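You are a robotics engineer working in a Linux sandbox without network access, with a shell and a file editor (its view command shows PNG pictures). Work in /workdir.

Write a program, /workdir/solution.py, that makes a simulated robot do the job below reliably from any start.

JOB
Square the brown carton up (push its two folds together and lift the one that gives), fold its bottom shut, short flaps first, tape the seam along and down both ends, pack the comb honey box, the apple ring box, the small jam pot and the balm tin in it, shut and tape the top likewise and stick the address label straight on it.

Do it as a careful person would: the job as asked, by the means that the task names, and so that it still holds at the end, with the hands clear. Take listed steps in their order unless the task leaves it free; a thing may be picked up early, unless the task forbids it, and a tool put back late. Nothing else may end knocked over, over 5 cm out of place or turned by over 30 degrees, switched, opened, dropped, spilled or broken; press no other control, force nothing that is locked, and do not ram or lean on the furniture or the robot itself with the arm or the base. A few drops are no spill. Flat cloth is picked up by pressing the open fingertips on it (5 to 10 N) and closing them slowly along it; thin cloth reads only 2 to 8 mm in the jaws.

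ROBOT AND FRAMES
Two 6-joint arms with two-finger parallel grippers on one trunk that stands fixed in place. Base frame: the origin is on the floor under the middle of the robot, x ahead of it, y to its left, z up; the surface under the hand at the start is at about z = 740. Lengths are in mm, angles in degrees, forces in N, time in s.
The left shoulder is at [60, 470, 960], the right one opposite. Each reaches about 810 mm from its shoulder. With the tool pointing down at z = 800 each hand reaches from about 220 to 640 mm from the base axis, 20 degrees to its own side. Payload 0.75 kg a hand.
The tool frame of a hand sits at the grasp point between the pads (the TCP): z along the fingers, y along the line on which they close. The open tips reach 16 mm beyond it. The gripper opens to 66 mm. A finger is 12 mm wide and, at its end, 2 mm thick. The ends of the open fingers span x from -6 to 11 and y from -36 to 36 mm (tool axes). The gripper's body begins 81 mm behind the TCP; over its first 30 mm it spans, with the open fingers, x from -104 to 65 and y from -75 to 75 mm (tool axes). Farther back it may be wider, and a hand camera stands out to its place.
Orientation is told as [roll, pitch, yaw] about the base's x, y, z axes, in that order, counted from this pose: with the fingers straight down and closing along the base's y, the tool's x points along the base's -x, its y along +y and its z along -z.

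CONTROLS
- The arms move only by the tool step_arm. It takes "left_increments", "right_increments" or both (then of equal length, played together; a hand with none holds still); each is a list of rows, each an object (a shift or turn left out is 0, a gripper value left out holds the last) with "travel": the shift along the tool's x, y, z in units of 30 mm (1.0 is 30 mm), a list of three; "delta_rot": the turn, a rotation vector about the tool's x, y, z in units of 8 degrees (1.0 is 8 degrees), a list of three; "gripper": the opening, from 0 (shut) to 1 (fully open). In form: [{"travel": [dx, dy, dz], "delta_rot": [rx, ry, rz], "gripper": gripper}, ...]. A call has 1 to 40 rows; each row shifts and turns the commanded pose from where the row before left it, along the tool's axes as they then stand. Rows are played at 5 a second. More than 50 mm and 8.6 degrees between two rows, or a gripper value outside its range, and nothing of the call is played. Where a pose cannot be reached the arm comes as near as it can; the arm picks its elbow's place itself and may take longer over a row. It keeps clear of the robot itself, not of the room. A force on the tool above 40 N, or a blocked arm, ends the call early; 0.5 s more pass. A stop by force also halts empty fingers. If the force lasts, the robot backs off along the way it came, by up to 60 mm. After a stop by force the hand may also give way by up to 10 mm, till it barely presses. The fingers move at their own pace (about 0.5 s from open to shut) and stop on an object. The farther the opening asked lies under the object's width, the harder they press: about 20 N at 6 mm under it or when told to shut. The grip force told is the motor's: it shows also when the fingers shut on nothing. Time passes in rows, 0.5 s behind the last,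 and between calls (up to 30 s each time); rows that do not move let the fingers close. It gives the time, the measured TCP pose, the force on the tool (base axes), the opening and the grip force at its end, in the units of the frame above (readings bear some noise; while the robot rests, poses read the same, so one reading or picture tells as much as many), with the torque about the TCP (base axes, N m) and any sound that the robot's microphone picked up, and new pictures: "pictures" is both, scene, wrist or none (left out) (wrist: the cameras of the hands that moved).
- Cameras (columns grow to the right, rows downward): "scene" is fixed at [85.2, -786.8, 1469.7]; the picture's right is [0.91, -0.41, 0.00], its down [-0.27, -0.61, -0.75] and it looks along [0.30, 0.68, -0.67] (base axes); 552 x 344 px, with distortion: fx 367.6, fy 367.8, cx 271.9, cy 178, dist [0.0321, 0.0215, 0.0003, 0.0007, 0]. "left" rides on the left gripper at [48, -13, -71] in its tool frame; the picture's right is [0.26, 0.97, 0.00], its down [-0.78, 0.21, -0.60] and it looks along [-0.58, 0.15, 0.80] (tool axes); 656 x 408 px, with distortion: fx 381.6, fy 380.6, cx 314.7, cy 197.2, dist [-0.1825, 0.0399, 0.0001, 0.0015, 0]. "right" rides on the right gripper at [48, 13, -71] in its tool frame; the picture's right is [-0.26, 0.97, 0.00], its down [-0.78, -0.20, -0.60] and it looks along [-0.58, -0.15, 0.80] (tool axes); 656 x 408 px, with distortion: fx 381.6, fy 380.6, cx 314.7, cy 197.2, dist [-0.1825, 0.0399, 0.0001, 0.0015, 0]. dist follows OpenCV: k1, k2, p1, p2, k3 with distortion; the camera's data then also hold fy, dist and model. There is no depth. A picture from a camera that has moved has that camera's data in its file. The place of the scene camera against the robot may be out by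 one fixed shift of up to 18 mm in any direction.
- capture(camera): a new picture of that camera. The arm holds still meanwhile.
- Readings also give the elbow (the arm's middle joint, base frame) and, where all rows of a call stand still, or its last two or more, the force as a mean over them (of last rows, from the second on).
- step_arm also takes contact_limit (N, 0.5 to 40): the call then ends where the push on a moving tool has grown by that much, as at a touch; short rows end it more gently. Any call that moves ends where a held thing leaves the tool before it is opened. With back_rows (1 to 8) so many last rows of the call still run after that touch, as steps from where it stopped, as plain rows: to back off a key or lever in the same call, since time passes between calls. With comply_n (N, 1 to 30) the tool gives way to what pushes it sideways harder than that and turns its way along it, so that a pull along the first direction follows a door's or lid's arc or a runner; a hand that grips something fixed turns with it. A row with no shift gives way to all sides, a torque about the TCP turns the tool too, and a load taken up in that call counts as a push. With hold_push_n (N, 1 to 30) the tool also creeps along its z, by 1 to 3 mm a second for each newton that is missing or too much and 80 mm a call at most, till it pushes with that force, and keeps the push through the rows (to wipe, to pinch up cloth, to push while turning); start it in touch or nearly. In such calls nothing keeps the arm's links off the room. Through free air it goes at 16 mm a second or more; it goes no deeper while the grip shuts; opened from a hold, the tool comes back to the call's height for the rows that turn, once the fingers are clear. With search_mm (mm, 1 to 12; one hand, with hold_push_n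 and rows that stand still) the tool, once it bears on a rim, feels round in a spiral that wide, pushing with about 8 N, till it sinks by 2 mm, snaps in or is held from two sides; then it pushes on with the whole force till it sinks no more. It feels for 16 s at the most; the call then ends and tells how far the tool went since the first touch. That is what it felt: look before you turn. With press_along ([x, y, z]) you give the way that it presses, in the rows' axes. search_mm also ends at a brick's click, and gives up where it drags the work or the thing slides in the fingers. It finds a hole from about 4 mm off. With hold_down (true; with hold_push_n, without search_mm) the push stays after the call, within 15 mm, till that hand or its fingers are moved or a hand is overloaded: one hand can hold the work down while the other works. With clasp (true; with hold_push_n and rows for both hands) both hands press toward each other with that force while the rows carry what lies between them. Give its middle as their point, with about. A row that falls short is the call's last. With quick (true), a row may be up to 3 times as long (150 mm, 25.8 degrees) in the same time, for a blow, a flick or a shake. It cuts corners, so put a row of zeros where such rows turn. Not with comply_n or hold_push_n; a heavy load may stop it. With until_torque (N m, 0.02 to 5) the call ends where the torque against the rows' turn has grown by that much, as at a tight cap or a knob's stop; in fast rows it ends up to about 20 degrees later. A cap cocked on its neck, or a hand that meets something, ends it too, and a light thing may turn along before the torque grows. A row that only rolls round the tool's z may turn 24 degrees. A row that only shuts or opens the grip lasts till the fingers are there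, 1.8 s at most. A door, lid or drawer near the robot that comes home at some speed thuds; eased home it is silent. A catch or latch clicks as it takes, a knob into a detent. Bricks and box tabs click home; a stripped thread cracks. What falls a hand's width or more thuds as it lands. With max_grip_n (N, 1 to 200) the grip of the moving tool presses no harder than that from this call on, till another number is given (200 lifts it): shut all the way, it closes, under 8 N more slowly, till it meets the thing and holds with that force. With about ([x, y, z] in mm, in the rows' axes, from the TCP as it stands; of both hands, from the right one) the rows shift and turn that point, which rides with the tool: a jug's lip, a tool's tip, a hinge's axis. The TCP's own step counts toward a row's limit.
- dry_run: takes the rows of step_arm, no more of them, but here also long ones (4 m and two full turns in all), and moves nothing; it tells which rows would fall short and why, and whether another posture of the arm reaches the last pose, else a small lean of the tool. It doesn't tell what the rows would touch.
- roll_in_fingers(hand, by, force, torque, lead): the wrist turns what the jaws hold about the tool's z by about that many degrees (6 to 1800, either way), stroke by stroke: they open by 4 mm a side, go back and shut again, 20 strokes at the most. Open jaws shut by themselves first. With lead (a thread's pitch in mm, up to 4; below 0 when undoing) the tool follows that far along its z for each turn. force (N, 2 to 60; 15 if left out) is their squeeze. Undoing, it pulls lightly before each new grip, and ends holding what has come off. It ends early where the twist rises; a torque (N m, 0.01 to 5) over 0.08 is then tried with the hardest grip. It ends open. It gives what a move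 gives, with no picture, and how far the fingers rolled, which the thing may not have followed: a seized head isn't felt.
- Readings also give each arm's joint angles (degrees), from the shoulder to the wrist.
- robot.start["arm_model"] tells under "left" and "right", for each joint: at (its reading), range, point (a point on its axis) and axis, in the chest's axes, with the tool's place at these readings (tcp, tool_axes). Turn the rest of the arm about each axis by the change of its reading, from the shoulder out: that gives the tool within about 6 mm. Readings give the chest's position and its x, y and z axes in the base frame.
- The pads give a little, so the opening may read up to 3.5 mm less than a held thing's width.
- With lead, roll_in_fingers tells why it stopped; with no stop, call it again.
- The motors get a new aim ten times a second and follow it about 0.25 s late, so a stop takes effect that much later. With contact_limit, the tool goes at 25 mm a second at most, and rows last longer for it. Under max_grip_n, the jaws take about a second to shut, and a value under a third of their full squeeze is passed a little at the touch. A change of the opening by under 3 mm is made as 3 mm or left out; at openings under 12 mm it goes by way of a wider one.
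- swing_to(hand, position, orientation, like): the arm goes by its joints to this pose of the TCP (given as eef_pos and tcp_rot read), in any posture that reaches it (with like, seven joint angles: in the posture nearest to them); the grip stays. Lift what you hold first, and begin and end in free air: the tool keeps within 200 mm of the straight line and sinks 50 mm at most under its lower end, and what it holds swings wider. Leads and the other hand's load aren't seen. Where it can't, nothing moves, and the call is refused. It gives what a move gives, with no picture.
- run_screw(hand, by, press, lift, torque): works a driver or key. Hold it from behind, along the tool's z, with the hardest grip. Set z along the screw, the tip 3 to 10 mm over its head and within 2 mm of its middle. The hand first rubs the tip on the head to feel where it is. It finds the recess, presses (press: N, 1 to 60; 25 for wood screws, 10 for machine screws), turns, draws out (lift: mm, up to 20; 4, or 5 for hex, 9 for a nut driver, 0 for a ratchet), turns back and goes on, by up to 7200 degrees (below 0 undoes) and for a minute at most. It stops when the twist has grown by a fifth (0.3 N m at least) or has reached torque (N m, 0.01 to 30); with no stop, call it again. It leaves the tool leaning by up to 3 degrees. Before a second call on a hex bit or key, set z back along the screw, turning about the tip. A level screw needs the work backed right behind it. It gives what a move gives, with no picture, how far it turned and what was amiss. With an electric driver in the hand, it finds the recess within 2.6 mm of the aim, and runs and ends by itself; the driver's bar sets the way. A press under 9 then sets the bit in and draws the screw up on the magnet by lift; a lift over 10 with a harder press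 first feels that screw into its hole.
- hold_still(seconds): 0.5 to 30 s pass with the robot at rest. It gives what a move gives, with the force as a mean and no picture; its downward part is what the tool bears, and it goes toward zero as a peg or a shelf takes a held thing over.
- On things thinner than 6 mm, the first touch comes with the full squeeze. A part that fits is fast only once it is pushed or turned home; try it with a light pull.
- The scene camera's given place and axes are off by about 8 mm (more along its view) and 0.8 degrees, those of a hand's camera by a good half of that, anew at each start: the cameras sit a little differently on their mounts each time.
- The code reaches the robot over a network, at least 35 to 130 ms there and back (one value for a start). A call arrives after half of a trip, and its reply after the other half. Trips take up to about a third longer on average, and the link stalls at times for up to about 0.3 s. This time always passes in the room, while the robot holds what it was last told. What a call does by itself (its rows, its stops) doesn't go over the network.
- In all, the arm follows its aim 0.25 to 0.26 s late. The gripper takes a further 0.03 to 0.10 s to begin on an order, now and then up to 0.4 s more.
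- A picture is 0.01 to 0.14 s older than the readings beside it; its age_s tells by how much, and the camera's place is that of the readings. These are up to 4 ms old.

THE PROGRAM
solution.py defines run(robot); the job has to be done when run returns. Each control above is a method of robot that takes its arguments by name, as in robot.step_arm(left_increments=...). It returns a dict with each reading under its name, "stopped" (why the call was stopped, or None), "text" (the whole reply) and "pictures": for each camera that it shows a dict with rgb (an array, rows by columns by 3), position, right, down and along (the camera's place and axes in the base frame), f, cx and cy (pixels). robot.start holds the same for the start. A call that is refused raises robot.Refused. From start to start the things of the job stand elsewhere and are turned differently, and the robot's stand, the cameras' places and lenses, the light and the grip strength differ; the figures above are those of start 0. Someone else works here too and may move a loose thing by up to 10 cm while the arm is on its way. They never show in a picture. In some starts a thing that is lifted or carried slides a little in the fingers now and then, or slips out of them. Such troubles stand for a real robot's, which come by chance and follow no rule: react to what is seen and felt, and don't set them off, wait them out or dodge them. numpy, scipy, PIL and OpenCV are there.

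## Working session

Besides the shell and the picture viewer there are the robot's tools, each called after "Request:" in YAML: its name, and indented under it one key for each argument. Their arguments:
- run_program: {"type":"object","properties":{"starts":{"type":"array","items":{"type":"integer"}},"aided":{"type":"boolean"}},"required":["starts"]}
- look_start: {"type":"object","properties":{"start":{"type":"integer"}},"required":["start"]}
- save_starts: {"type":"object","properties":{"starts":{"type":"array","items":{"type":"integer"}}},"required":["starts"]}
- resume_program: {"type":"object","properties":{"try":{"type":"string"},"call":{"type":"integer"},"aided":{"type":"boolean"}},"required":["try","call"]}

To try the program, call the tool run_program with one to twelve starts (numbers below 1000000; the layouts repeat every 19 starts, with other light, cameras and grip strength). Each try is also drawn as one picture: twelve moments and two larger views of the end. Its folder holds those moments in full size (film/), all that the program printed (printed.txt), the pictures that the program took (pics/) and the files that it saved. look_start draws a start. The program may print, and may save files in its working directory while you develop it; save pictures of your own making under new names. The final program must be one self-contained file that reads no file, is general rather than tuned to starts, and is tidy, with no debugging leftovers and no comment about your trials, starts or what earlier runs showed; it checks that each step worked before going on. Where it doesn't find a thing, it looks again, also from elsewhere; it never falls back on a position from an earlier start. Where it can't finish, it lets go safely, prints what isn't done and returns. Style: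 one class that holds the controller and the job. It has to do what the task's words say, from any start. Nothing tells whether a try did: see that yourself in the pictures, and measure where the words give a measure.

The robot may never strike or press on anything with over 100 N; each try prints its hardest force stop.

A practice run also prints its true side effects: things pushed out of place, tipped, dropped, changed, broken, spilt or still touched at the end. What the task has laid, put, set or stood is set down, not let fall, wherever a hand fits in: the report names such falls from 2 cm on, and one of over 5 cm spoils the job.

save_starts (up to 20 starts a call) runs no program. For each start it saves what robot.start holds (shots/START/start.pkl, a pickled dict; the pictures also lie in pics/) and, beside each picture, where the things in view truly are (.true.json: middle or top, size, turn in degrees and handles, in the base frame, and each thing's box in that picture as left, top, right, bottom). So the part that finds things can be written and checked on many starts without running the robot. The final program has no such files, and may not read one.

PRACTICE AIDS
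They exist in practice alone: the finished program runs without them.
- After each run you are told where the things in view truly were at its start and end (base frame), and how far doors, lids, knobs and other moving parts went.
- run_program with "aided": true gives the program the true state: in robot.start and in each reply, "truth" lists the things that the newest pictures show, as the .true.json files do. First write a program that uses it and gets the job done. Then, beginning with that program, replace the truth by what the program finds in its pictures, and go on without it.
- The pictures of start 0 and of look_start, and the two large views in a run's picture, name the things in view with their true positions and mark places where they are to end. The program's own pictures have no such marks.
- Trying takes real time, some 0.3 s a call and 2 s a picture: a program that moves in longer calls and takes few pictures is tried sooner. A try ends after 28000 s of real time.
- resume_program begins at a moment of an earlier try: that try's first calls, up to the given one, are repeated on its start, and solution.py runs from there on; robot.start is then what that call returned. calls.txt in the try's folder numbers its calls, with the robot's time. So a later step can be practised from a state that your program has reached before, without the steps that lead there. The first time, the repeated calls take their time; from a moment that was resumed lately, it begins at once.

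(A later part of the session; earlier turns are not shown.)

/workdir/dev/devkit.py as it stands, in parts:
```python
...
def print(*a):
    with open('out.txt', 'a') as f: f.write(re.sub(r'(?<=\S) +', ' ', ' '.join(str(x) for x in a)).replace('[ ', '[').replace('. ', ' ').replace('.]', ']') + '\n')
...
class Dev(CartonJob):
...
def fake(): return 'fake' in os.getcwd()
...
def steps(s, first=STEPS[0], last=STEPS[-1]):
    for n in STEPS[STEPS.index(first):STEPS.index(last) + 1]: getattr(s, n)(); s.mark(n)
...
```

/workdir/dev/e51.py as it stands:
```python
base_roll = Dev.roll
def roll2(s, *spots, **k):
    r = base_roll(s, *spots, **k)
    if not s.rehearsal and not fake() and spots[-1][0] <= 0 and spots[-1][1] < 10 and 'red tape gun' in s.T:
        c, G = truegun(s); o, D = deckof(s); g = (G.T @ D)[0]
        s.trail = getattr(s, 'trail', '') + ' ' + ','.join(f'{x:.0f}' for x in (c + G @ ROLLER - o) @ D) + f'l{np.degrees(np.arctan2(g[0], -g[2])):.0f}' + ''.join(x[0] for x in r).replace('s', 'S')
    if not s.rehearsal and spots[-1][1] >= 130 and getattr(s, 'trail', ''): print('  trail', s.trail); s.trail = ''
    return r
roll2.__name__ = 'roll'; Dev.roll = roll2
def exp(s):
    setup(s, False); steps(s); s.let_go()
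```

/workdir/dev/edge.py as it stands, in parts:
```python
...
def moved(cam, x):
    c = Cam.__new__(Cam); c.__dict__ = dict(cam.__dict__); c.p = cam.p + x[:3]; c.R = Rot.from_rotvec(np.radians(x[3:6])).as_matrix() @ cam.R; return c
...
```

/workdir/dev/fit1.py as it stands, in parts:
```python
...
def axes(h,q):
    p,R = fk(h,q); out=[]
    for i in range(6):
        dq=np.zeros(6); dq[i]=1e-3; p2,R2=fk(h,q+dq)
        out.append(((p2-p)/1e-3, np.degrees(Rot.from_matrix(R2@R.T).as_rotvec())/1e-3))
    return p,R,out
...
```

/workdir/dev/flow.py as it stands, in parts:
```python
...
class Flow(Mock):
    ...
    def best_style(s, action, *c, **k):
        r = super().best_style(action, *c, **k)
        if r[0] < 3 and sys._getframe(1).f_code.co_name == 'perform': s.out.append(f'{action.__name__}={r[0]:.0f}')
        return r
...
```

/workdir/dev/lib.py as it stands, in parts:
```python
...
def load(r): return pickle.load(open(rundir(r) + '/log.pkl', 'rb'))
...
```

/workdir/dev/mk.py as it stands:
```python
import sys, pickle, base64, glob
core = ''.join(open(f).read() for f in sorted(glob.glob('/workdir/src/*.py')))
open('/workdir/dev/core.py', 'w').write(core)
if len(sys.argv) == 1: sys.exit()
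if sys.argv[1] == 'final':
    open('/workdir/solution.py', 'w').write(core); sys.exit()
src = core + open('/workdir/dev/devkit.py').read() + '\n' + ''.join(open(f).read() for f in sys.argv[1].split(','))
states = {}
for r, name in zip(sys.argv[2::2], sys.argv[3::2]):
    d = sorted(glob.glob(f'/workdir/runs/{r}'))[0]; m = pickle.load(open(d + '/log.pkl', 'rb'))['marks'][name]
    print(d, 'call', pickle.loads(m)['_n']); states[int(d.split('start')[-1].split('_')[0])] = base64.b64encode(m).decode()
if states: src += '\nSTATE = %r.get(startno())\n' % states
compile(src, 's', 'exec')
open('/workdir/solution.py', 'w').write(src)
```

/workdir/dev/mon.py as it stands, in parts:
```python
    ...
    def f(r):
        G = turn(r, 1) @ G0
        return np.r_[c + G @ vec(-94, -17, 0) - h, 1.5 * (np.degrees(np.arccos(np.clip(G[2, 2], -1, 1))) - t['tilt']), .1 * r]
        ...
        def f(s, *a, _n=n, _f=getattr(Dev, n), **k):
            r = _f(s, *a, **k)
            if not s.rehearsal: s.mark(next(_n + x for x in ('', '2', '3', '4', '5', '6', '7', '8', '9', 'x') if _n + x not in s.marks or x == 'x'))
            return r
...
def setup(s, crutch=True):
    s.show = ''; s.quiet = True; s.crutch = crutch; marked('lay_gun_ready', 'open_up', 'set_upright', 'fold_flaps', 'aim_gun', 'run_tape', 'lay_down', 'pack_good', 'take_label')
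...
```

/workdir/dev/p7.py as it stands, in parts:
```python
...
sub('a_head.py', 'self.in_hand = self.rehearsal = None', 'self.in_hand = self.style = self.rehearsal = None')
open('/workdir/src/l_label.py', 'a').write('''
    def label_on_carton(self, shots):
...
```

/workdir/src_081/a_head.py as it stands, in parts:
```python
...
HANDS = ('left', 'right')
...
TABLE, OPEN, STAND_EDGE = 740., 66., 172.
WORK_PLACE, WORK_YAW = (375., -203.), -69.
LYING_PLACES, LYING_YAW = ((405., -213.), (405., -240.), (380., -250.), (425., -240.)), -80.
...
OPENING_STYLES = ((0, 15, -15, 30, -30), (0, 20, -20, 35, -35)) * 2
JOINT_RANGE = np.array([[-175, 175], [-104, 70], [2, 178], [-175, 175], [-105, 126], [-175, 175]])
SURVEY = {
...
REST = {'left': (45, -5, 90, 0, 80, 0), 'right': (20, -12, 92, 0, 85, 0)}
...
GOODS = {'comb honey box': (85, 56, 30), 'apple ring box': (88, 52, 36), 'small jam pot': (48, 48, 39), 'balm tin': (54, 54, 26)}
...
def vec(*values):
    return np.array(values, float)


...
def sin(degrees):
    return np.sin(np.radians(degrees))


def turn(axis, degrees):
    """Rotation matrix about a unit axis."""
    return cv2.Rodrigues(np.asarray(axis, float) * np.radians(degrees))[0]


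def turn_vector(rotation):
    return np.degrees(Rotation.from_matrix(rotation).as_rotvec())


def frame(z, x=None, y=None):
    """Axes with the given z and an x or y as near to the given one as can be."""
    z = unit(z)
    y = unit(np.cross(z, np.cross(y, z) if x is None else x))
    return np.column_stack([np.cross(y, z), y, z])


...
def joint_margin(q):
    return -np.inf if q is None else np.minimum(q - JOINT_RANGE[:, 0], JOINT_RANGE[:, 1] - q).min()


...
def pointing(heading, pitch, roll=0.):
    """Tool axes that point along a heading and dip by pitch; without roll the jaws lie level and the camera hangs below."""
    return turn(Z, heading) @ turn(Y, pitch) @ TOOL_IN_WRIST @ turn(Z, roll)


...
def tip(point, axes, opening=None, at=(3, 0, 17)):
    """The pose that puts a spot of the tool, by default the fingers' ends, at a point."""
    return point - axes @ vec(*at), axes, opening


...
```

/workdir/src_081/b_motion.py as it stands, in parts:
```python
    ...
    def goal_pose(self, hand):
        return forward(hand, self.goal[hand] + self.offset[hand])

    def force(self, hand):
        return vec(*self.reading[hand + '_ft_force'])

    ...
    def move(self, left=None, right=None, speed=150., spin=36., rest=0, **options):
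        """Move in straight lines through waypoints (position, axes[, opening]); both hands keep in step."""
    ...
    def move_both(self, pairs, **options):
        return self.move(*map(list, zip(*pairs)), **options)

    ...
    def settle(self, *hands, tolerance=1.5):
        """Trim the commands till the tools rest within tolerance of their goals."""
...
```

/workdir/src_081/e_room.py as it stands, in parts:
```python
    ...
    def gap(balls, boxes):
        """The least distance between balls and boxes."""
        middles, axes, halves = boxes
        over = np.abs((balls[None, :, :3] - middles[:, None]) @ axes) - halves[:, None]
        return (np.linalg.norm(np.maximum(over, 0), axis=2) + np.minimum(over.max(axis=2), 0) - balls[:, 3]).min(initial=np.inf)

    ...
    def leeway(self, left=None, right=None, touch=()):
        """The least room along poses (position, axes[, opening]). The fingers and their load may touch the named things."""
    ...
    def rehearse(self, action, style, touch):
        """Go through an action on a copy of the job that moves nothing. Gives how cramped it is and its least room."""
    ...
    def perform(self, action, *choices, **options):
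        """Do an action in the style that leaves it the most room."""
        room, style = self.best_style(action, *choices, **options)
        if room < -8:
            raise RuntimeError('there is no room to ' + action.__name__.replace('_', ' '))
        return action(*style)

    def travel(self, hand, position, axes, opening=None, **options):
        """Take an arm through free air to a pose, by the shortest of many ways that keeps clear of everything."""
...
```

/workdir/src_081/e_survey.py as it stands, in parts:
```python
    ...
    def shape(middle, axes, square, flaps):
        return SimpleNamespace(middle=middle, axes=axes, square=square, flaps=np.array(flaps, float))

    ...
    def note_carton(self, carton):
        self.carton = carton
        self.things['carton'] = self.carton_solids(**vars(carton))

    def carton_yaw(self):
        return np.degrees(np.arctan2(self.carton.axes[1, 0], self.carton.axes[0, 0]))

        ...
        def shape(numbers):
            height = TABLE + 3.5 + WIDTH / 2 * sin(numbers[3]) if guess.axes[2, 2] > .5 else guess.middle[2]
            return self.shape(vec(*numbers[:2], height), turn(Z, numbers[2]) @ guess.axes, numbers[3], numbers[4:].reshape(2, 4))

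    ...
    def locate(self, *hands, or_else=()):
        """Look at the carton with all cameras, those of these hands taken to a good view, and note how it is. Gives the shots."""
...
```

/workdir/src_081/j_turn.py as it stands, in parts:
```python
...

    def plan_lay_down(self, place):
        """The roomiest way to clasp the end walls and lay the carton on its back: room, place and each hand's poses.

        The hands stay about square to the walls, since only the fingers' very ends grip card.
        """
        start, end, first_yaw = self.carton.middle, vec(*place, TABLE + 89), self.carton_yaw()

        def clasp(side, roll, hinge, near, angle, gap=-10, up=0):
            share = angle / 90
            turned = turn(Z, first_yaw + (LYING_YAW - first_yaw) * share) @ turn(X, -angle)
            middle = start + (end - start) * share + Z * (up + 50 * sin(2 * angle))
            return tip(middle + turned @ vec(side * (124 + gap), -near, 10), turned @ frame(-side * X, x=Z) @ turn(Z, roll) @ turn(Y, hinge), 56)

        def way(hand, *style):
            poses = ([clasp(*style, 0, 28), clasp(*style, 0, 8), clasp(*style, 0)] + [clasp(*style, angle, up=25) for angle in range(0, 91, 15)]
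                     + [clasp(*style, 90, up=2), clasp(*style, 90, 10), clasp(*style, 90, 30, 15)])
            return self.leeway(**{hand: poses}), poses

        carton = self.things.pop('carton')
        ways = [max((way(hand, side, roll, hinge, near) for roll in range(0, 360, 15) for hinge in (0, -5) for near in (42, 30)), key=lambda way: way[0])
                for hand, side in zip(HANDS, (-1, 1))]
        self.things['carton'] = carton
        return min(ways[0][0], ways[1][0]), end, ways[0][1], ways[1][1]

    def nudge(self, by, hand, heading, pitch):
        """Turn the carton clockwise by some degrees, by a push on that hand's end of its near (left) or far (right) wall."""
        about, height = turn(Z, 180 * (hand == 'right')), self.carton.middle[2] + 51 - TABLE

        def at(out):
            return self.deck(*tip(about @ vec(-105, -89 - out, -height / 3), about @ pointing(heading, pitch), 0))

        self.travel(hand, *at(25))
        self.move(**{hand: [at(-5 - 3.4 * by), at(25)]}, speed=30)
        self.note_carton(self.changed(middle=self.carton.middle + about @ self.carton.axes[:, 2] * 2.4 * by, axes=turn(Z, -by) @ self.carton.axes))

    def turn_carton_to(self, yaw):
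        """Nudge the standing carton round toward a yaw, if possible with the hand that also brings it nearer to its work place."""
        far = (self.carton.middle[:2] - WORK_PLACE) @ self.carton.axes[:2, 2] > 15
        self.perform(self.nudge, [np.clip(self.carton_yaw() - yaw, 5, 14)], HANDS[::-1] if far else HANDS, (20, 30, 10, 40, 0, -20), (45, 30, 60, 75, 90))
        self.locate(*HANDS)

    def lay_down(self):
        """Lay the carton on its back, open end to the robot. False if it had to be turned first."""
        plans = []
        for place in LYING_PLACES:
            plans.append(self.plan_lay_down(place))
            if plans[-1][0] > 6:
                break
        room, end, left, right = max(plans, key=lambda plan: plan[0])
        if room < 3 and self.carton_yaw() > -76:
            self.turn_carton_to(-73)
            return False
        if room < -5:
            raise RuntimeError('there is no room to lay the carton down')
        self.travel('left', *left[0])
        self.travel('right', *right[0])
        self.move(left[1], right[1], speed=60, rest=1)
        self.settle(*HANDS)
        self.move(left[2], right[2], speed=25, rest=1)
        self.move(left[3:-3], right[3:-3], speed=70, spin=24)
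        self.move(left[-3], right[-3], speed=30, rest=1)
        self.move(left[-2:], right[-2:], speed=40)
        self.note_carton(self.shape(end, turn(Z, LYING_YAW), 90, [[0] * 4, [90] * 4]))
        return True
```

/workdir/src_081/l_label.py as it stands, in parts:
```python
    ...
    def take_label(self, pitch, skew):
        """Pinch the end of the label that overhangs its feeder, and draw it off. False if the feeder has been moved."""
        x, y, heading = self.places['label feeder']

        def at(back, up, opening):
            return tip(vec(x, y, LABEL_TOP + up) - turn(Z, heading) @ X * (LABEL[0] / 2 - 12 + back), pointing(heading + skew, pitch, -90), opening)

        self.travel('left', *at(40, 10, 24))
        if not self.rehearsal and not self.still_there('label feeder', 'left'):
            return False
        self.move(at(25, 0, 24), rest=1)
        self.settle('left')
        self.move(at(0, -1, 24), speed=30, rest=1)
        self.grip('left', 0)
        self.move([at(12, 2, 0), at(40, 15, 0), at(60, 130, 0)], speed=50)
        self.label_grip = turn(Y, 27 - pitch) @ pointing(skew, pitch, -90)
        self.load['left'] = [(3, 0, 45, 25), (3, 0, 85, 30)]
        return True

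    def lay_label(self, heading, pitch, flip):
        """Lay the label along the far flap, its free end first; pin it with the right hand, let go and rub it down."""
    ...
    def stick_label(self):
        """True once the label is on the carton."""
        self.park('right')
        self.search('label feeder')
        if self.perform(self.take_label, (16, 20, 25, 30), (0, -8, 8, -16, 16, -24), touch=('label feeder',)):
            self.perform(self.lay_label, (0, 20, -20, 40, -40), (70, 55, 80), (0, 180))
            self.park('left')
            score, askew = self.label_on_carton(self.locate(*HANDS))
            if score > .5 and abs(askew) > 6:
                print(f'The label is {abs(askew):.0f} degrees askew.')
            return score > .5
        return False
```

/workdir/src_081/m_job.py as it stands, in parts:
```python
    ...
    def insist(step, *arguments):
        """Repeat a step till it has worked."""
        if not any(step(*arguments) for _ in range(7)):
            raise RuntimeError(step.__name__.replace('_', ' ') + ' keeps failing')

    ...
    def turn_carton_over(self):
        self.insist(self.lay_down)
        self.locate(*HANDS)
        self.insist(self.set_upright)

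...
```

View /workdir/runs/081_start149/film.png

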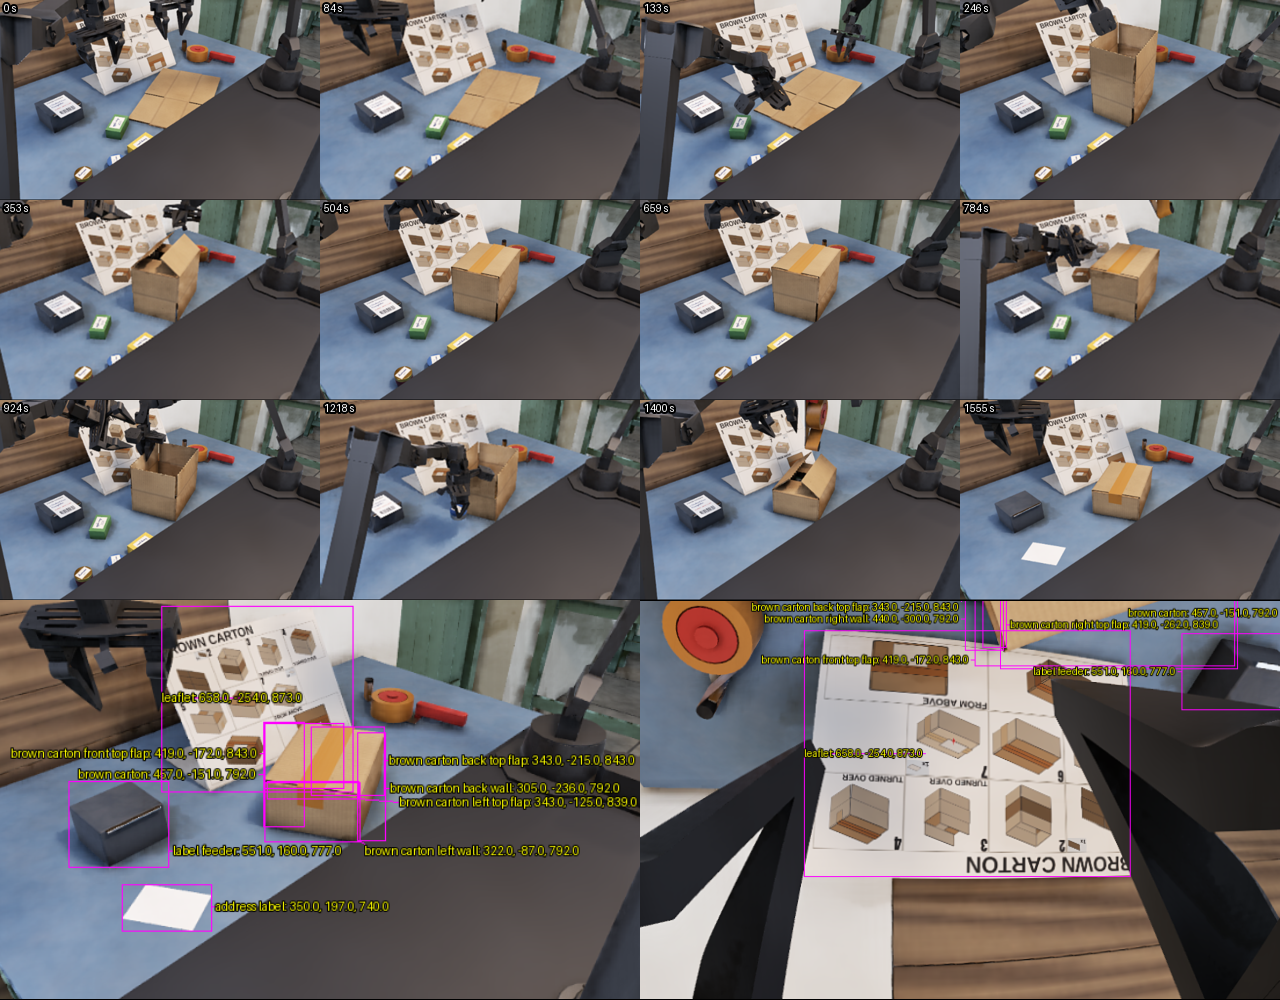

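```bash
cd /workdir/dev; cat > p1.py <<'EOF'
import re
p='/workdir/src/j_turn.py'; s=open(p).read()
a=s.index('    def plan_lay_down'); b=s.index('    def nudge')
s=s[:a]+'''    def plan_lay_down(self, place):
        """The roomiest way to clasp the end walls and lay the carton on its back: room, place and, for a depth of clasp, pairs of poses.

        The hands stay about square to the walls, since only the fingers' very ends grip card.
        """
        start, end, first_yaw = self.carton.middle, vec(*place, TABLE + 89), self.carton_yaw()

        def clasp(side, roll, hinge, near, angle, gap, up=0):
            share = angle / 90
            turned = turn(Z, first_yaw + (LYING_YAW - first_yaw) * share) @ turn(X, -angle)
            middle = start + (end - start) * share + Z * (up + 50 * sin(2 * angle))
            return tip(middle + turned @ vec(side * (124 + gap), -near, 10), turned @ frame(-side * X, x=Z) @ turn(Z, roll) @ turn(Y, hinge), 56)

        def way(style, depth):
            return ([clasp(*style, 0, gap) for gap in (28, 8, -depth)] + [clasp(*style, angle, -depth, 25) for angle in range(0, 91, 15)]
                    + [clasp(*style, 90, -depth, 2), clasp(*style, 90, 10), clasp(*style, 90, 30, 15)])

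        def roomiest(hand, side):
            return max(((self.leeway(**{hand: way(style, 10)}), style) for style in itertools.product([side], range(0, 360, 15), (0, -5), (42, 30))),
                       key=lambda option: option[0])

        carton = self.things.pop('carton')
        rooms, styles = zip(*map(roomiest, HANDS, (-1, 1)))
        self.things['carton'] = carton
        return min(rooms), end, lambda depth: list(zip(*(way(style, depth) for style in styles)))

'''+s[b:]
a=s.index('    def lay_down')
s=s[:a]+'''    def lay_down(self):
        """True once the carton lies on its back, open end to the robot. The clasp is deepened till it presses with about 32 N."""
        plans = []
        for place in LYING_PLACES:
            plans.append(self.plan_lay_down(place))
            if plans[-1][0] > 6:
                break
        room, end, way = max(plans, key=lambda plan: plan[0])
        if room < 3 and self.carton_yaw() > -76:
            self.turn_carton_to(-73)
            return False
        if room < -5:
            raise RuntimeError('there is no room to lay the carton down')
        apart, near, touching = way(4)[:3]
        for hand, pose in zip(HANDS, apart):
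            self.travel(hand, *pose)
        self.move(*near, speed=60, rest=1)
        self.settle(*HANDS)
        self.move(*touching, speed=25, rest=1)
        pairs = way(np.clip(4 + (32 - max(np.linalg.norm(self.force(hand)) for hand in HANDS)) / 2.5, 3, 11))
        if self.move(*pairs[2], speed=25, rest=1) and self.move_both(pairs[3:-3], speed=70, spin=24) and self.move(*pairs[-3], speed=30, rest=1):
            self.move_both(pairs[-2:], speed=40)
        else:
            self.move(*((position - 35 * axes[:, 2], axes) for position, axes in map(self.goal_pose, HANDS)), speed=40)
        lying = np.linalg.norm(turn_vector(self.goal_pose('left')[1].T @ near[0][1])) > 45
        if lying:
            self.note_carton(self.shape(end, turn(Z, LYING_YAW), 90, [[0] * 4, [90] * 4]))
        self.locate(*HANDS)
        return lying
'''
open(p,'w').write(s)
p='/workdir/src/m_job.py'; s=open(p).read()
s=s.replace('''        self.insist(self.lay_down)
        self.locate(*HANDS)
''','''        self.insist(self.lay_down)
''')
open(p,'w').write(s)
EOF
python3 p1.py; cat flow.py; cat try.sh; cat e50t.py; grep -n "plan_lay_down" *.py | head
```

```text
"""whole flow on the kinematic mock, per layout"""
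import os; os.environ['OMP_NUM_THREADS'] = '1'
from mock import *
from multiprocessing import Pool
class Flow(Mock):
    def __init__(s, k):
        super().__init__(); s.jump = False; s.in_hand = None; s.places = {}; s.out = []; L = LAY[k]; s.mount = load('054_start18')['mount']
        s.goal = {h: vec(*SURVEY[h][-1]) for h in HANDS}; s.table = np.float32([[215, -830], [900, -830], [900, 420], [215, 420]])
        for n in [n for n in PATTERNS if n != 'gun handle']:
            t = L.get({'tape gun': 'red tape gun', 'label feeder': 'address label'}.get(n, n))
            if t is None: t = dict(centre=[450, -620, 0], yaw=0) if n == 'tape gun' else dict(centre=[740, -280, 0], yaw=-90)
            p = np.r_[t['centre'][:2], t['yaw'] + 90 * (n in ('label feeder', 'leaflet'))]; s.note(n, p - 107 * turn(Z, p[2])[:, 0] * (n == 'leaflet'))
        s.note_carton(s.lying(*L['brown carton']['centre'][:2], L['brown carton']['yaw'], 2)); s.gun_home = None
    def look(s, *a): return []
    def shot(s, n): return None
    def sight(s, name, shots, near=None): return 1, s.places[name].copy()
    def drag(s, n, p, d, *a, **k): r = super().drag(n, p, d, *a, **k); s.out.append(f"drag:{n}{d.round()}{np.round(a)}{'' if r else 'NO'}"); return r
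    def opening(s, h): return max(2.5, super().opening(h))
    def fit_gun(s, shots): return GUN_GRIP
    def roll(s, *a, **k): super().roll(*a, **k); return ['rip'] * 3 + ['snap'] * (a[-1][0] < -100)
    def feel_down(s, *h):
        r = s.rehearsal; s.rehearsal = True; o = super().feel_down(*h); s.rehearsal = r; return o
    def fit_carton(s, shots, guess): return 999, 999, guess
    def nudge(s, *a):
        if not s.rehearsal: s.out.append('nudge')
        super().nudge(*a)
    def slide_gun(s, p):
        if np.abs(s.places['tape gun'] - p).max() > 12: s.out.append(f'slide{p.round().astype(int)}')
        return super().slide_gun(p)
    def pose(s, h): return s.goal_pose(h)
    def has(s, *a): return True
    def keeps(s, *a): return True
    def tape_signs(s, shots): return np.ones(16)
    def find_things(s): return True
    def label_on_carton(s, shots): return 1, 0
    def view(s, h, *a):
        r = super().view(h, *a)
        if not r: s.out.append(f'noview:{h}')
        return r
    def grip(s, h, o, **k): return super().grip(h, 22 if o == 0 and sys._getframe(1).f_code.co_name == 'grip_gun' else o, **k)
    def best_style(s, action, *c, **k):
        r = super().best_style(action, *c, **k)
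        if r[0] < 3 and sys._getframe(1).f_code.co_name == 'perform': s.out.append(f'{action.__name__}={r[0]:.0f}')
        return r
def one(k):
    cv2.setNumThreads(1); s = Flow(k); t = time.process_time()
    for n in ['square_carton', 'shut_and_tape_bottom', 'turn_carton_over', 'pack_goods', 'shut_and_tape_top', 'put_gun_back', 'label_carton'][:int(os.environ.get('N', 7))]:
        try: getattr(s, n)()
        except RuntimeError as e: s.out.append(f'FAIL {n} {e} {[f.name for f in traceback.extract_tb(e.__traceback__)][2:5]}'); break
        w = ' '.join(x for x in s.worst().split() if int(x.split('=')[-1].split('@')[0]) < -1) if False else s.worst2()
        if w: s.out.append(f'[{n}: {w}]')
    return f'{k}: ' + ' '.join(s.out) + f' {time.process_time() - t:.0f}s'
def worst2(s):
    import re
    return ' '.join(f'{a.strip()}={b}@{c}' for a, b, c in re.findall(r'([^=]+)=(-?\d+)@(\S+)', s.worst()) if int(b) < -4 * ('apart' in a) and not any(x in c for x in ('pick', 'take_', '_gun', 'set_down', 'drag', 'still')))
Flow.worst2 = worst2
if __name__ == '__main__':
    for o in Pool(2).imap(one, [int(a) for a in sys.argv[1:]] or range(19)): print(o, flush=True)
#!/bin/bash
# try.sh eN.py run mark [-v]: build from a mark and dry-run offline
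cd /workdir/dev; o=$(python3 mk.py $1 "$2" $3) || exit; echo $o; python3 fake.py "$2" ${o##* } $4 | grep -v '^$'
def exp(s):
    setup(s, False); steps(s, 'shut_and_tape_top', 'shut_and_tape_top')
core.py:1699:    def plan_lay_down(self, place):
core.py:1744:            plans.append(self.plan_lay_down(place))
core_old.py:1691:    def plan_lay_down(self, place):
core_old.py:1736:            plans.append(self.plan_lay_down(place))
p1.py:3:a=s.index('    def plan_lay_down'); b=s.index('    def nudge')
p1.py:4:s=s[:a]+'''    def plan_lay_down(self, place):
p1.py:36:            plans.append(self.plan_lay_down(place))
```

```bash
cd /workdir/dev; python3 mk.py; cat > t98.py <<'EOF'
from flow import *
def why(s, action, style):
    # least room and which term
    rec = []
    def room(self, q, balls, obstacles, other=None):
        T = dict(joint=joint_margin(q) - 3, elbow=q[2] - 22, wrist=q[4] - 10, stand=self.gap(balls, self.stand) - 38, obst=self.gap(balls, obstacles), table=(balls[8:21, 2] - balls[8:21, 3]).min() - TABLE - 5)
        if other is not None:
            apart = np.linalg.norm(balls[:, None, :3] - other[None, :, :3], axis=2) - balls[:, 3:] - other[:, 3]
            T['apart'] = min(apart[:21, :21].min() - 20, apart.min() - 10)
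        k = min(T, key=T.get); rec.append((T[k], k, 'L' if balls[20, 1] > 0 else 'R', q.round().astype(int).tolist())); return T[k]
    old = Flow.room; Flow.room = room
    try: s.rehearse(action, style, ('carton',))
    finally: Flow.room = old
    return min(rec) if rec else None
def one(k):
    cv2.setNumThreads(1); o = f'{k}:'
    for place, yaw in (((375, -203), -69), ((381, -193), -61), ((375, -203), -63), ((385, -195), -66), ((365, -210), -75), ((365, -190), -69)):
        s = Flow(k); s.goal = {h: vec(*REST[h]) for h in HANDS}
        for g in GOODS: s.things.pop(g)
        s.note_carton(s.shape(vec(*place, 793), turn(Z, yaw) @ turn(X, -90), 90, [[90] * 4] * 2))
        r, st = s.best_style(s.take_label, (16, 20, 25, 30), (0, -8, 8, -16, 16, -24), touch=('label feeder',))
        s.take_label(*st)
        r2, st2 = s.best_style(s.lay_label, (0, 20, -20, 40, -40), (70, 55, 80), (0, 180))
        w = why(s, s.lay_label, st2)
        o += f'\n   {place} {yaw} take {r:.0f} {st} lay {r2:.0f} {st2} {w and w[1:]}'
    return o
if __name__ == '__main__':
    for o in Pool(2).imap(one, [int(a) for a in sys.argv[1:]] or range(19)): print(o, flush=True)
EOF
python3 t98.py 16 0 3 7 12
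```

```text
16:
   (375, -203) -69 take 23 [16, 0] lay -0 [0, 55, 0] ('wrist', 'L', [58, 46, 72, 91, 10, -6])
   (381, -193) -61 take 23 [16, 0] lay -inf [0, 70, 0] ('wrist', 'L', [60, 42, 73, 15, 2, 75])
   (375, -203) -63 take 23 [16, 0] lay -8 [0, 55, 0] ('wrist', 'L', [61, 44, 73, 88, 2, 1])
   (385, -195) -66 take 23 [16, 0] lay -3 [0, 55, 0] ('wrist', 'L', [58, 44, 72, 85, 7, 1])
   (365, -210) -75 take 23 [16, 0] lay 6 [0, 55, 0] ('wrist', 'L', [57, 48, 69, 87, 16, -5])
   (365, -190) -69 take 23 [16, 0] lay -0 [0, 55, 0] ('wrist', 'L', [58, 43, 74, 84, 10, 1])
0:
   (375, -203) -69 take 17 [16, 0] lay -0 [0, 55, 0] ('wrist', 'L', [58, 46, 72, 91, 10, -6])
   (381, -193) -61 take 17 [16, 0] lay -inf [0, 70, 0] ('wrist', 'L', [60, 42, 73, 15, 2, 75])
   (375, -203) -63 take 17 [16, 0] lay -8 [0, 55, 0] ('wrist', 'L', [61, 44, 73, 88, 2, 1])
   (385, -195) -66 take 17 [16, 0] lay -3 [0, 55, 0] ('wrist', 'L', [58, 44, 72, 85, 7, 1])
   (365, -210) -75 take 17 [16, 0] lay 6 [0, 55, 0] ('wrist', 'L', [57, 48, 69, 87, 16, -5])
   (365, -190) -69 take 17 [16, 0] lay -0 [0, 55, 0] ('wrist', 'L', [58, 43, 74, 84, 10, 1])
3:
   (375, -203) -69 take 14 [16, -8] lay 10 [0, 55, 0] ('wrist', 'L', [55, 47, 70, 88, 20, -7])
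   (381, -193) -61 take 12 [16, -8] lay 1 [0, 55, 0] ('wrist', 'L', [57, 43, 74, 91, 11, -5])
   (375, -203) -63 take 14 [16, -8] lay 3 [0, 55, 0] ('wrist', 'L', [57, 45, 73, 93, 13, -8])
   (385, -195) -66 take 14 [16, -8] lay 8 [0, 55, 0] ('wrist', 'L', [55, 46, 72, 87, 18, -4])
   (365, -210) -75 take 14 [16, -8] lay 15 [0, 55, 0] ('joint', 'L', [54, 52, 67, 87, 26, -10])
   (365, -190) -69 take 14 [16, -8] lay 10 [0, 55, 0] ('wrist', 'L', [55, 44, 73, 85, 20, -4])
7:
   (375, -203) -69 take 16 [16, -8] lay 10 [0, 55, 0] ('wrist', 'L', [55, 47, 70, 88, 20, -7])
   (381, -193) -61 take 16 [16, -8] lay 1 [0, 55, 0] ('wrist', 'L', [57, 43, 74, 91, 11, -5])
   (375, -203) -63 take 16 [16, -8] lay 3 [0, 55, 0] ('wrist', 'L', [57, 45, 73, 93, 13, -8])
   (385, -195) -66 take 16 [16, -8] lay 8 [0, 55, 0] ('wrist', 'L', [55, 46, 72, 87, 18, -4])
   (365, -210) -75 take 16 [16, -8] lay 15 [0, 55, 0] ('joint', 'L', [54, 52, 67, 87, 26, -10])
   (365, -190) -69 take 16 [16, -8] lay 10 [0, 55, 0] ('wrist', 'L', [55, 44, 73, 85, 20, -4])
12:
   (375, -203) -69 take 15 [16, 0] lay -0 [0, 55, 0] ('wrist', 'L', [58, 46, 72, 91, 10, -6])
   (381, -193) -61 take 15 [16, 0] lay -inf [0, 70, 0] ('wrist', 'L', [60, 42, 73, 15, 2, 75])
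   (375, -203) -63 take 15 [16, 0] lay -8 [0, 55, 0] ('wrist', 'L', [61, 44, 73, 88, 2, 1])
   (385, -195) -66 take 15 [16, 0] lay -3 [0, 55, 0] ('wrist', 'L', [58, 44, 72, 85, 7, 1])
   (365, -210) -75 take 15 [16, 0] lay 6 [0, 55, 0] ('wrist', 'L', [57, 48, 69, 87, 16, -5])
   (365, -190) -69 take 15 [16, 0] lay -0 [0, 55, 0] ('wrist', 'L', [58, 43, 74, 84, 10, 1])
```

```bash
cd /workdir/dev; cat > p2.py <<'EOF'
p='/workdir/src/l_label.py'; s=open(p).read()
a=s.index('    def label_on_carton')
s=s[:a]+'''    def transfer_label(self, pitch, skew, *style):
        """Take the label in a way that also lets it be laid, and lay it. False if the feeder has been moved."""
        taken = self.take_label(pitch, skew)
        if taken:
            self.lay_label(*style)
        return taken

'''+s[a:]
s=s.replace('''        if self.perform(self.take_label, (16, 20, 25, 30), (0, -8, 8, -16, 16, -24), touch=('label feeder',)):
            self.perform(self.lay_label, (0, 20, -20, 40, -40), (70, 55, 80), (0, 180))
''','''        if self.carton_yaw() > WORK_YAW + 12:
            self.turn_carton_to(WORK_YAW)
        elif self.perform(self.transfer_label, *LABEL_STYLES, touch=('label feeder', 'carton')):
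''')
open(p,'w').write(s)
p='/workdir/src/a_head.py'; s=open(p).read()
s=s.replace('''JOINT_RANGE =''','''LABEL_STYLES = (16, 20, 25, 30), (0, -8, -16, 8, -24, 16), (0, 20, -20, 40, -40), (70, 55, 80), (0, 180)
JOINT_RANGE =''',1)
open(p,'w').write(s)
EOF
python3 p2.py; python3 mk.py; cat > t99.py <<'EOF'
from t98 import *
def one(k):
    cv2.setNumThreads(1); o = f'{k}:'
    for place, yaw in (((375, -203), -69), ((381, -193), -61), ((385, -190), -57), ((365, -210), -80)):
        s = Flow(k); s.goal = {h: vec(*REST[h]) for h in HANDS}
        for g in GOODS: s.things.pop(g)
        s.note_carton(s.shape(vec(*place, 793), turn(Z, yaw) @ turn(X, -90), 90, [[90] * 4] * 2))
        r, st = s.best_style(s.transfer_label, *LABEL_STYLES, touch=('label feeder', 'carton'))
        w = why(s, s.lay_label, st[2:]) if 0 else None
        o += f' | {yaw} {r:.0f} {st}'
    return o
if __name__ == '__main__':
    for o in Pool(2).imap(one, [int(a) for a in sys.argv[1:]] or range(19)): print(o, flush=True)
EOF
time python3 t99.py
```

```text
0: | -69 15 [16, -16, 0, 55, 0] | -61 17 [16, -24, 0, 55, 0] | -57 17 [16, -24, 0, 55, 0] | -80 12 [16, 0, 0, 55, 0]
1: | -69 15 [16, -16, 0, 55, 0] | -61 17 [16, -24, 0, 55, 0] | -57 17 [16, -24, 0, 55, 0] | -80 12 [20, -8, 0, 55, 0]
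2: | -69 15 [16, -16, 0, 55, 0] | -61 17 [16, -24, 0, 55, 0] | -57 17 [16, -24, 0, 55, 0] | -80 12 [16, 0, 0, 55, 0]
3: | -69 15 [16, -16, 0, 55, 0] | -61 17 [16, -24, 0, 55, 0] | -57 17 [16, -24, 0, 55, 0] | -80 12 [16, -8, 0, 55, 0]
4: | -69 15 [16, -16, 0, 55, 0] | -61 12 [16, -16, 0, 55, 0] | -57 12 [25, -24, 0, 55, 0] | -80 12 [16, 0, 0, 55, 0]
5: | -69 15 [16, -16, 0, 55, 0] | -61 17 [16, -24, 0, 55, 0] | -57 17 [16, -24, 0, 55, 0] | -80 12 [16, 0, 0, 55, 0]
6: | -69 11 [20, -24, 0, 55, 0] | -61 12 [20, -24, 0, 55, 0] | -57 12 [20, -24, 0, 55, 0] | -80 7 [25, -16, 0, 55, 0]
7: | -69 15 [16, -16, 0, 55, 0] | -61 16 [16, -24, 0, 55, 0] | -57 16 [16, -24, 0, 55, 0] | -80 12 [16, -8, 0, 55, 0]
8: | -69 14 [20, -16, 0, 55, 0] | -61 16 [16, -24, 0, 55, 0] | -57 16 [16, -24, 0, 55, 0] | -80 9 [25, -8, 0, 55, 0]
9: | -69 15 [16, -16, 0, 55, 0] | -61 17 [16, -24, 0, 55, 0] | -57 17 [16, -24, 0, 55, 0] | -80 12 [16, 0, 0, 55, 0]
10: | -69 15 [16, -16, 0, 55, 0] | -61 17 [16, -24, 0, 55, 0] | -57 17 [16, -24, 0, 55, 0] | -80 12 [16, 0, 0, 55, 0]
11: | -69 15 [20, -16, 0, 55, 0] | -61 17 [20, -24, 0, 55, 0] | -57 17 [20, -24, 0, 55, 0] | -80 12 [20, 0, 0, 55, 0]
12: | -69 15 [16, -16, 0, 55, 0] | -61 17 [16, -24, 0, 55, 0] | -57 17 [16, -24, 0, 55, 0] | -80 12 [16, 0, 0, 55, 0]
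13: | -69 15 [16, -16, 0, 55, 0] | -61 12 [16, -16, 0, 55, 0] | -57 10 [16, -24, 0, 55, 0] | -80 12 [16, 0, 0, 55, 0]
14: | -69 15 [16, -16, 0, 55, 0] | -61 17 [16, -24, 0, 55, 0] | -57 17 [16, -24, 0, 55, 0] | -80 12 [20, 0, 0, 55, 0]
15: | -69 15 [16, -16, 0, 55, 0] | -61 17 [16, -24, 0, 55, 0] | -57 17 [16, -24, 0, 55, 0] | -80 12 [16, 0, 0, 55, 0]
16: | -69 15 [16, -16, 0, 55, 0] | -61 17 [16, -24, 0, 55, 0] | -57 17 [16, -24, 0, 55, 0] | -80 12 [16, 0, 0, 55, 0]
17: | -69 15 [16, -16, 0, 55, 0] | -61 12 [16, -16, 0, 55, 0] | -57 7 [16, -16, 0, 55, 0] | -80 12 [16, 0, 0, 55, 0]
18: | -69 15 [16, -16, 0, 55, 0] | -61 17 [16, -24, 0, 55, 0] | -57 17 [16, -24, 0, 55, 0] | -80 12 [16, 0, 0, 55, 0]
real	0m56.773s
user	1m39.955s
sys	0m0.567s
```

```bash
cd /workdir/dev; cat > t100.py <<'EOF'
from lib import *
import os
for d in sorted(glob.glob('/workdir/runs/0[5-8]*_start*')):
    if not os.path.exists(d + '/log.pkl') or not os.path.exists(d + '/out.txt'): continue
    L = [l.strip() for l in open(d + '/out.txt') if l.startswith('  label')]
    if not L: continue
    D = pickle.load(open(d + '/log.pkl', 'rb')); m = [k for k in D['marks'] if k.startswith('take_label')]
    if not m: continue
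    g = pickle.loads(D['marks'][m[-1]]).get('label_grip')
    if g is None: continue
    best = min(((np.abs(turn(Y, 27 - p) @ pointing(k, p, -90) - g).max(), p, k) for p in (16, 20, 25, 30) for k in (0, -8, 8, -16, 16, -24)))
    print(d[-12:], int(d.split('start')[1]) % 19, best[1:], round(best[0], 2), L[-1][:110])
EOF
python3 t100.py
```

```text
/059_start27 8 (20, -16) 0.0 label [0.9 -2 ] true [-2 -53 40] -2.5109142840406236 0
/059_start33 14 (20, 0) 0.0 label [0.9 -1 ] true [-2 -53 46] -1.2519898662256566 0
/070_start42 4 (16, 0) 0.0 label [0.9 -1 ] true [-1 -53 45] -0.5755089698433835 0
/070_start52 14 (20, 0) 0.0 label [0.9 -2 ] true [-3 -53 45] -0.9428364447106361 0
/070_start60 3 (16, -8) 0.0 label [0.9 -2 ] true [-2 -53 46] -1.5712420142614576 0
/070_start68 11 (25, 0) 0.0 label [0.9 -1 ] true [-3 -53 45] -0.072658559263175 0
/070_start69 12 (16, 0) 0.0 label [0.9 -1 ] true [-1 -53 42] -1.696040844803889 0
/070_start71 14 (20, 0) 0.0 label [1 -1] true [-4 -53 43] -0.12917803565892427 0
/070_start72 15 (16, -8) 0.0 label [0.9 -1 ] true [-3 -53 47] -1.8904110861856367 0
/070_start73 16 (16, 0) 0.0 label [0.9 -1 ] true [-5 -53 43] -1.3762786660913946 0
/070_start74 17 (16, 0) 0.0 label [0.9 -1 ] true [-4 -53 40] -0.6164186657109383 0
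/071_start59 2 (16, 0) 0.0 label [0.9 -1 ] true [-4 -53 43] -0.8369077760638817 0
073_start114 0 (16, 0) 0.0 label [0.9 0 ] true [3 -53 48] -0.4592808153979604 0
073_start119 5 (16, 0) 0.0 label [0.9 -1 ] true [1 -53 42] -1.1355020641095308 0
079_start133 0 (16, 0) 0.0 label [0.6 -1 ] true [3 -53 46] -1.3877825688782366 0
079_start136 3 (16, -8) 0.0 label [0.7 -2 ] true [-2 -53 46] -1.6588722061984384 0
079_start137 4 (16, 0) 0.0 label [0.9 1 ] true [-1 -53 44] 0.8178719328864759 0
079_start138 5 (16, 0) 0.0 label [0.9 -1 ] true [-2 -53 45] -0.20059414500596517 0
079_start139 6 (20, -24) 0.0 label [0.9 -3 ] true [-3 -53 47] -3.058766071946579 0
079_start141 8 (20, -16) 0.0 label [0.9 -3 ] true [-3 -53 43] -1.9738889885291258 0
079_start142 9 (16, 0) 0.0 label [0.9 0 ] true [-2 -53 46] 0.08201969943951326 0
079_start143 10 (16, 0) 0.0 label [0.9 -1 ] true [-1 -54 45] -0.0883814598427648 0
079_start144 11 (25, 0) 0.0 label [0.9 -1 ] true [-3 -53 45] -0.6239001550540877 0
080_start136 3 (16, -8) 0.0 label [0.7 -2 ] true [-1 -53 48] -1.688479784569779 0
080_start138 5 (16, 0) 0.0 label [0.9 -1 ] true [-2 -53 43] -0.6394900302981341 0
080_start139 6 (25, -24) 0.0 label [0.9 -3 ] true [-6 -53 42] -3.861919270166112 0
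080_start141 8 (20, -16) 0.0 label [0.9 -2 ] true [-0 -53 43] -1.9744248847986938 0
080_start144 11 (25, 0) 0.0 label [0.9 -1 ] true [0 -53 46] -0.34081166559468556 0
/080_start42 4 (16, 0) 0.0 label [0.9 0 ] true [-1 -53 45] 0.23459945845898744 0
/080_start74 17 (16, 0) 0.0 label [0.9 0 ] true [-2 -53 46] 0.1034730424375141 0
```

```bash
cd /workdir/dev; python3 - <<'EOF'
p='/workdir/src/l_label.py'; s=open(p).read()
s=s.replace("self.label_grip = turn(Y, 27 - pitch) @ pointing(skew, pitch, -90)","self.label_grip = turn(Z, -skew / 8) @ turn(Y, 27 - pitch) @ pointing(skew, pitch, -90)")
open(p,'w').write(s)
EOF
cat >> mon.py <<'EOF'
base_move = Dev.move
def move2(s, *a, **k):
    r = base_move(s, *a, **k)
    if not s.rehearsal and not fake() and 'lay_down' in [f.name for f in traceback.extract_stack()[-3:-1]]: print('  clasp', r, *[round(np.linalg.norm(s.force(h))) for h in HANDS], round(np.linalg.norm(s.goal_pose('left')[0] - s.goal_pose('right')[0])))
    return r
move2.__name__ = 'move'; Dev.move = move2
EOF
python3 mk.py; time python3 flow.py 16 12 2 6; cat > e52.py <<'EOF'
def exp(s):
    setup(s, False); steps(s, 'turn_carton_over', 'turn_carton_over')
EOF
cat > e53.py <<'EOF'
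def exp(s):
    setup(s, False); steps(s, 'label_carton', 'label_carton')
EOF
python3 -c "
import pickle; print(list(pickle.load(open('/workdir/runs/080_start136/log.pkl','rb'))['marks']))"; ./try.sh mon.py,e52.py 080_start136 shut_and_tape_bottom;  ./try.sh mon.py,e53.py 080_start136 put_gun_back
```

```text
['lay_gun_ready', 'open_up', 'set_upright', 'set_upright2', 'square_carton', 'set_upright3', 'fold_flaps', 'aim_gun', 'run_tape', 'shut_and_tape_bottom', 'lay_down', 'lay_down2', 'set_upright4', 'turn_carton_over', 'pack_good', 'pack_good2', 'pack_good3', 'pack_good4', 'pack_good5', 'pack_good6', 'pack_goods', 'set_upright5', 'fold_flaps2', 'aim_gun2', 'run_tape2', 'shut_and_tape_top', 'put_gun_back', 'take_label', 'label_carton']
/workdir/runs/080_start136 call 169
== lay_down #174 514s cpu3
== lay_down2 #190 575s cpu5
  #197 stood g 2.5
== set_upright #204 611s cpu6
== turn_carton_over #204 611s cpu6
/workdir/runs/080_start136 call 445
== take_label #456 1256s cpu3
  label [1 0] true [-148 -23 220] -19.307484570754795 0
== label_carton #472 1319s cpu3multiprocessing.pool.RemoteTraceback: 
"""
Traceback (most recent call last):
  File "/workdir/dev/flow.py", line 48, in one
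    try: getattr(s, n)()
         ~~~~~~~~~~~~~^^
  File "/workdir/dev/core.py", line 2059, in turn_carton_over
    self.insist(self.lay_down)
    ~~~~~~~~~~~^^^^^^^^^^^^^^^
  File "/workdir/dev/core.py", line 2033, in insist
    if not any(step(*arguments) for _ in range(7)):
           ~~~^^^^^^^^^^^^^^^^^^^^^^^^^^^^^^^^^^^^
  File "/workdir/dev/core.py", line 2033, in <genexpr>
    if not any(step(*arguments) for _ in range(7)):
               ~~~~^^^^^^^^^^^^
  File "/workdir/dev/core.py", line 1762, in lay_down
    pairs = way(np.clip(4 + (32 - max(np.linalg.norm(self.force(hand)) for hand in HANDS)) / 2.5, 3, 11))
                                  ~~~^^^^^^^^^^^^^^^^^^^^^^^^^^^^^^^^^^^^^^^^^^^^^^^^^^^^
  File "/workdir/dev/core.py", line 1762, in <genexpr>
    pairs = way(np.clip(4 + (32 - max(np.linalg.norm(self.force(hand)) for hand in HANDS)) / 2.5, 3, 11))
                                                     ~~~~~~~~~~^^^^^^
  File "/workdir/dev/core.py", line 236, in force
    return vec(*self.reading[hand + '_ft_force'])
                ~~~~~~~~~~~~^^^^^^^^^^^^^^^^^^^^
KeyError: 'left_ft_force'
"""

The above exception was the direct cause of the following exception:

Traceback (most recent call last):
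  File "/workdir/dev/flow.py", line 58, in <module>
    for o in Pool(2).imap(one, [int(a) for a in sys.argv[1:]] or range(19)): print(o, flush=True)
             ~~~~~~~~~~~~^^^^^^^^^^^^^^^^^^^^^^^^^^^^^^^^^^^^^^^^^^^^^^^^^^
KeyError: 'left_ft_force'

real	0m41.628s
user	1m16.182s
sys	0m0.191s
```

```bash
cd /workdir/dev; sed -i 's/    def has(s, \*a): return True/    def has(s, *a): return True\n    def force(s, h): return vec(20, 0, 0)/' flow.py; python3 mk.py; time python3 flow.py 16 12 2 6; python3 mk.py mon.py,e51.py
```

```text
16: drag:carton[60. 30.  0.][-13.] nudge drag:comb honey box[ 30. -18.   0.][] 55s
12: slide[ 380 -610   15] drag:carton[45.  0.  0.][0.] nudge slide[ 360 -529   10] 46s
2: slide[ 380 -610   15] drag:carton[45.  0.  0.][8.] nudge slide[ 372 -594    0] 47s
6: nudge [shut_and_tape_top: apart=-5@end_tape] 24s
real	1m38.851s
user	2m51.925s
sys	0m0.188s
```

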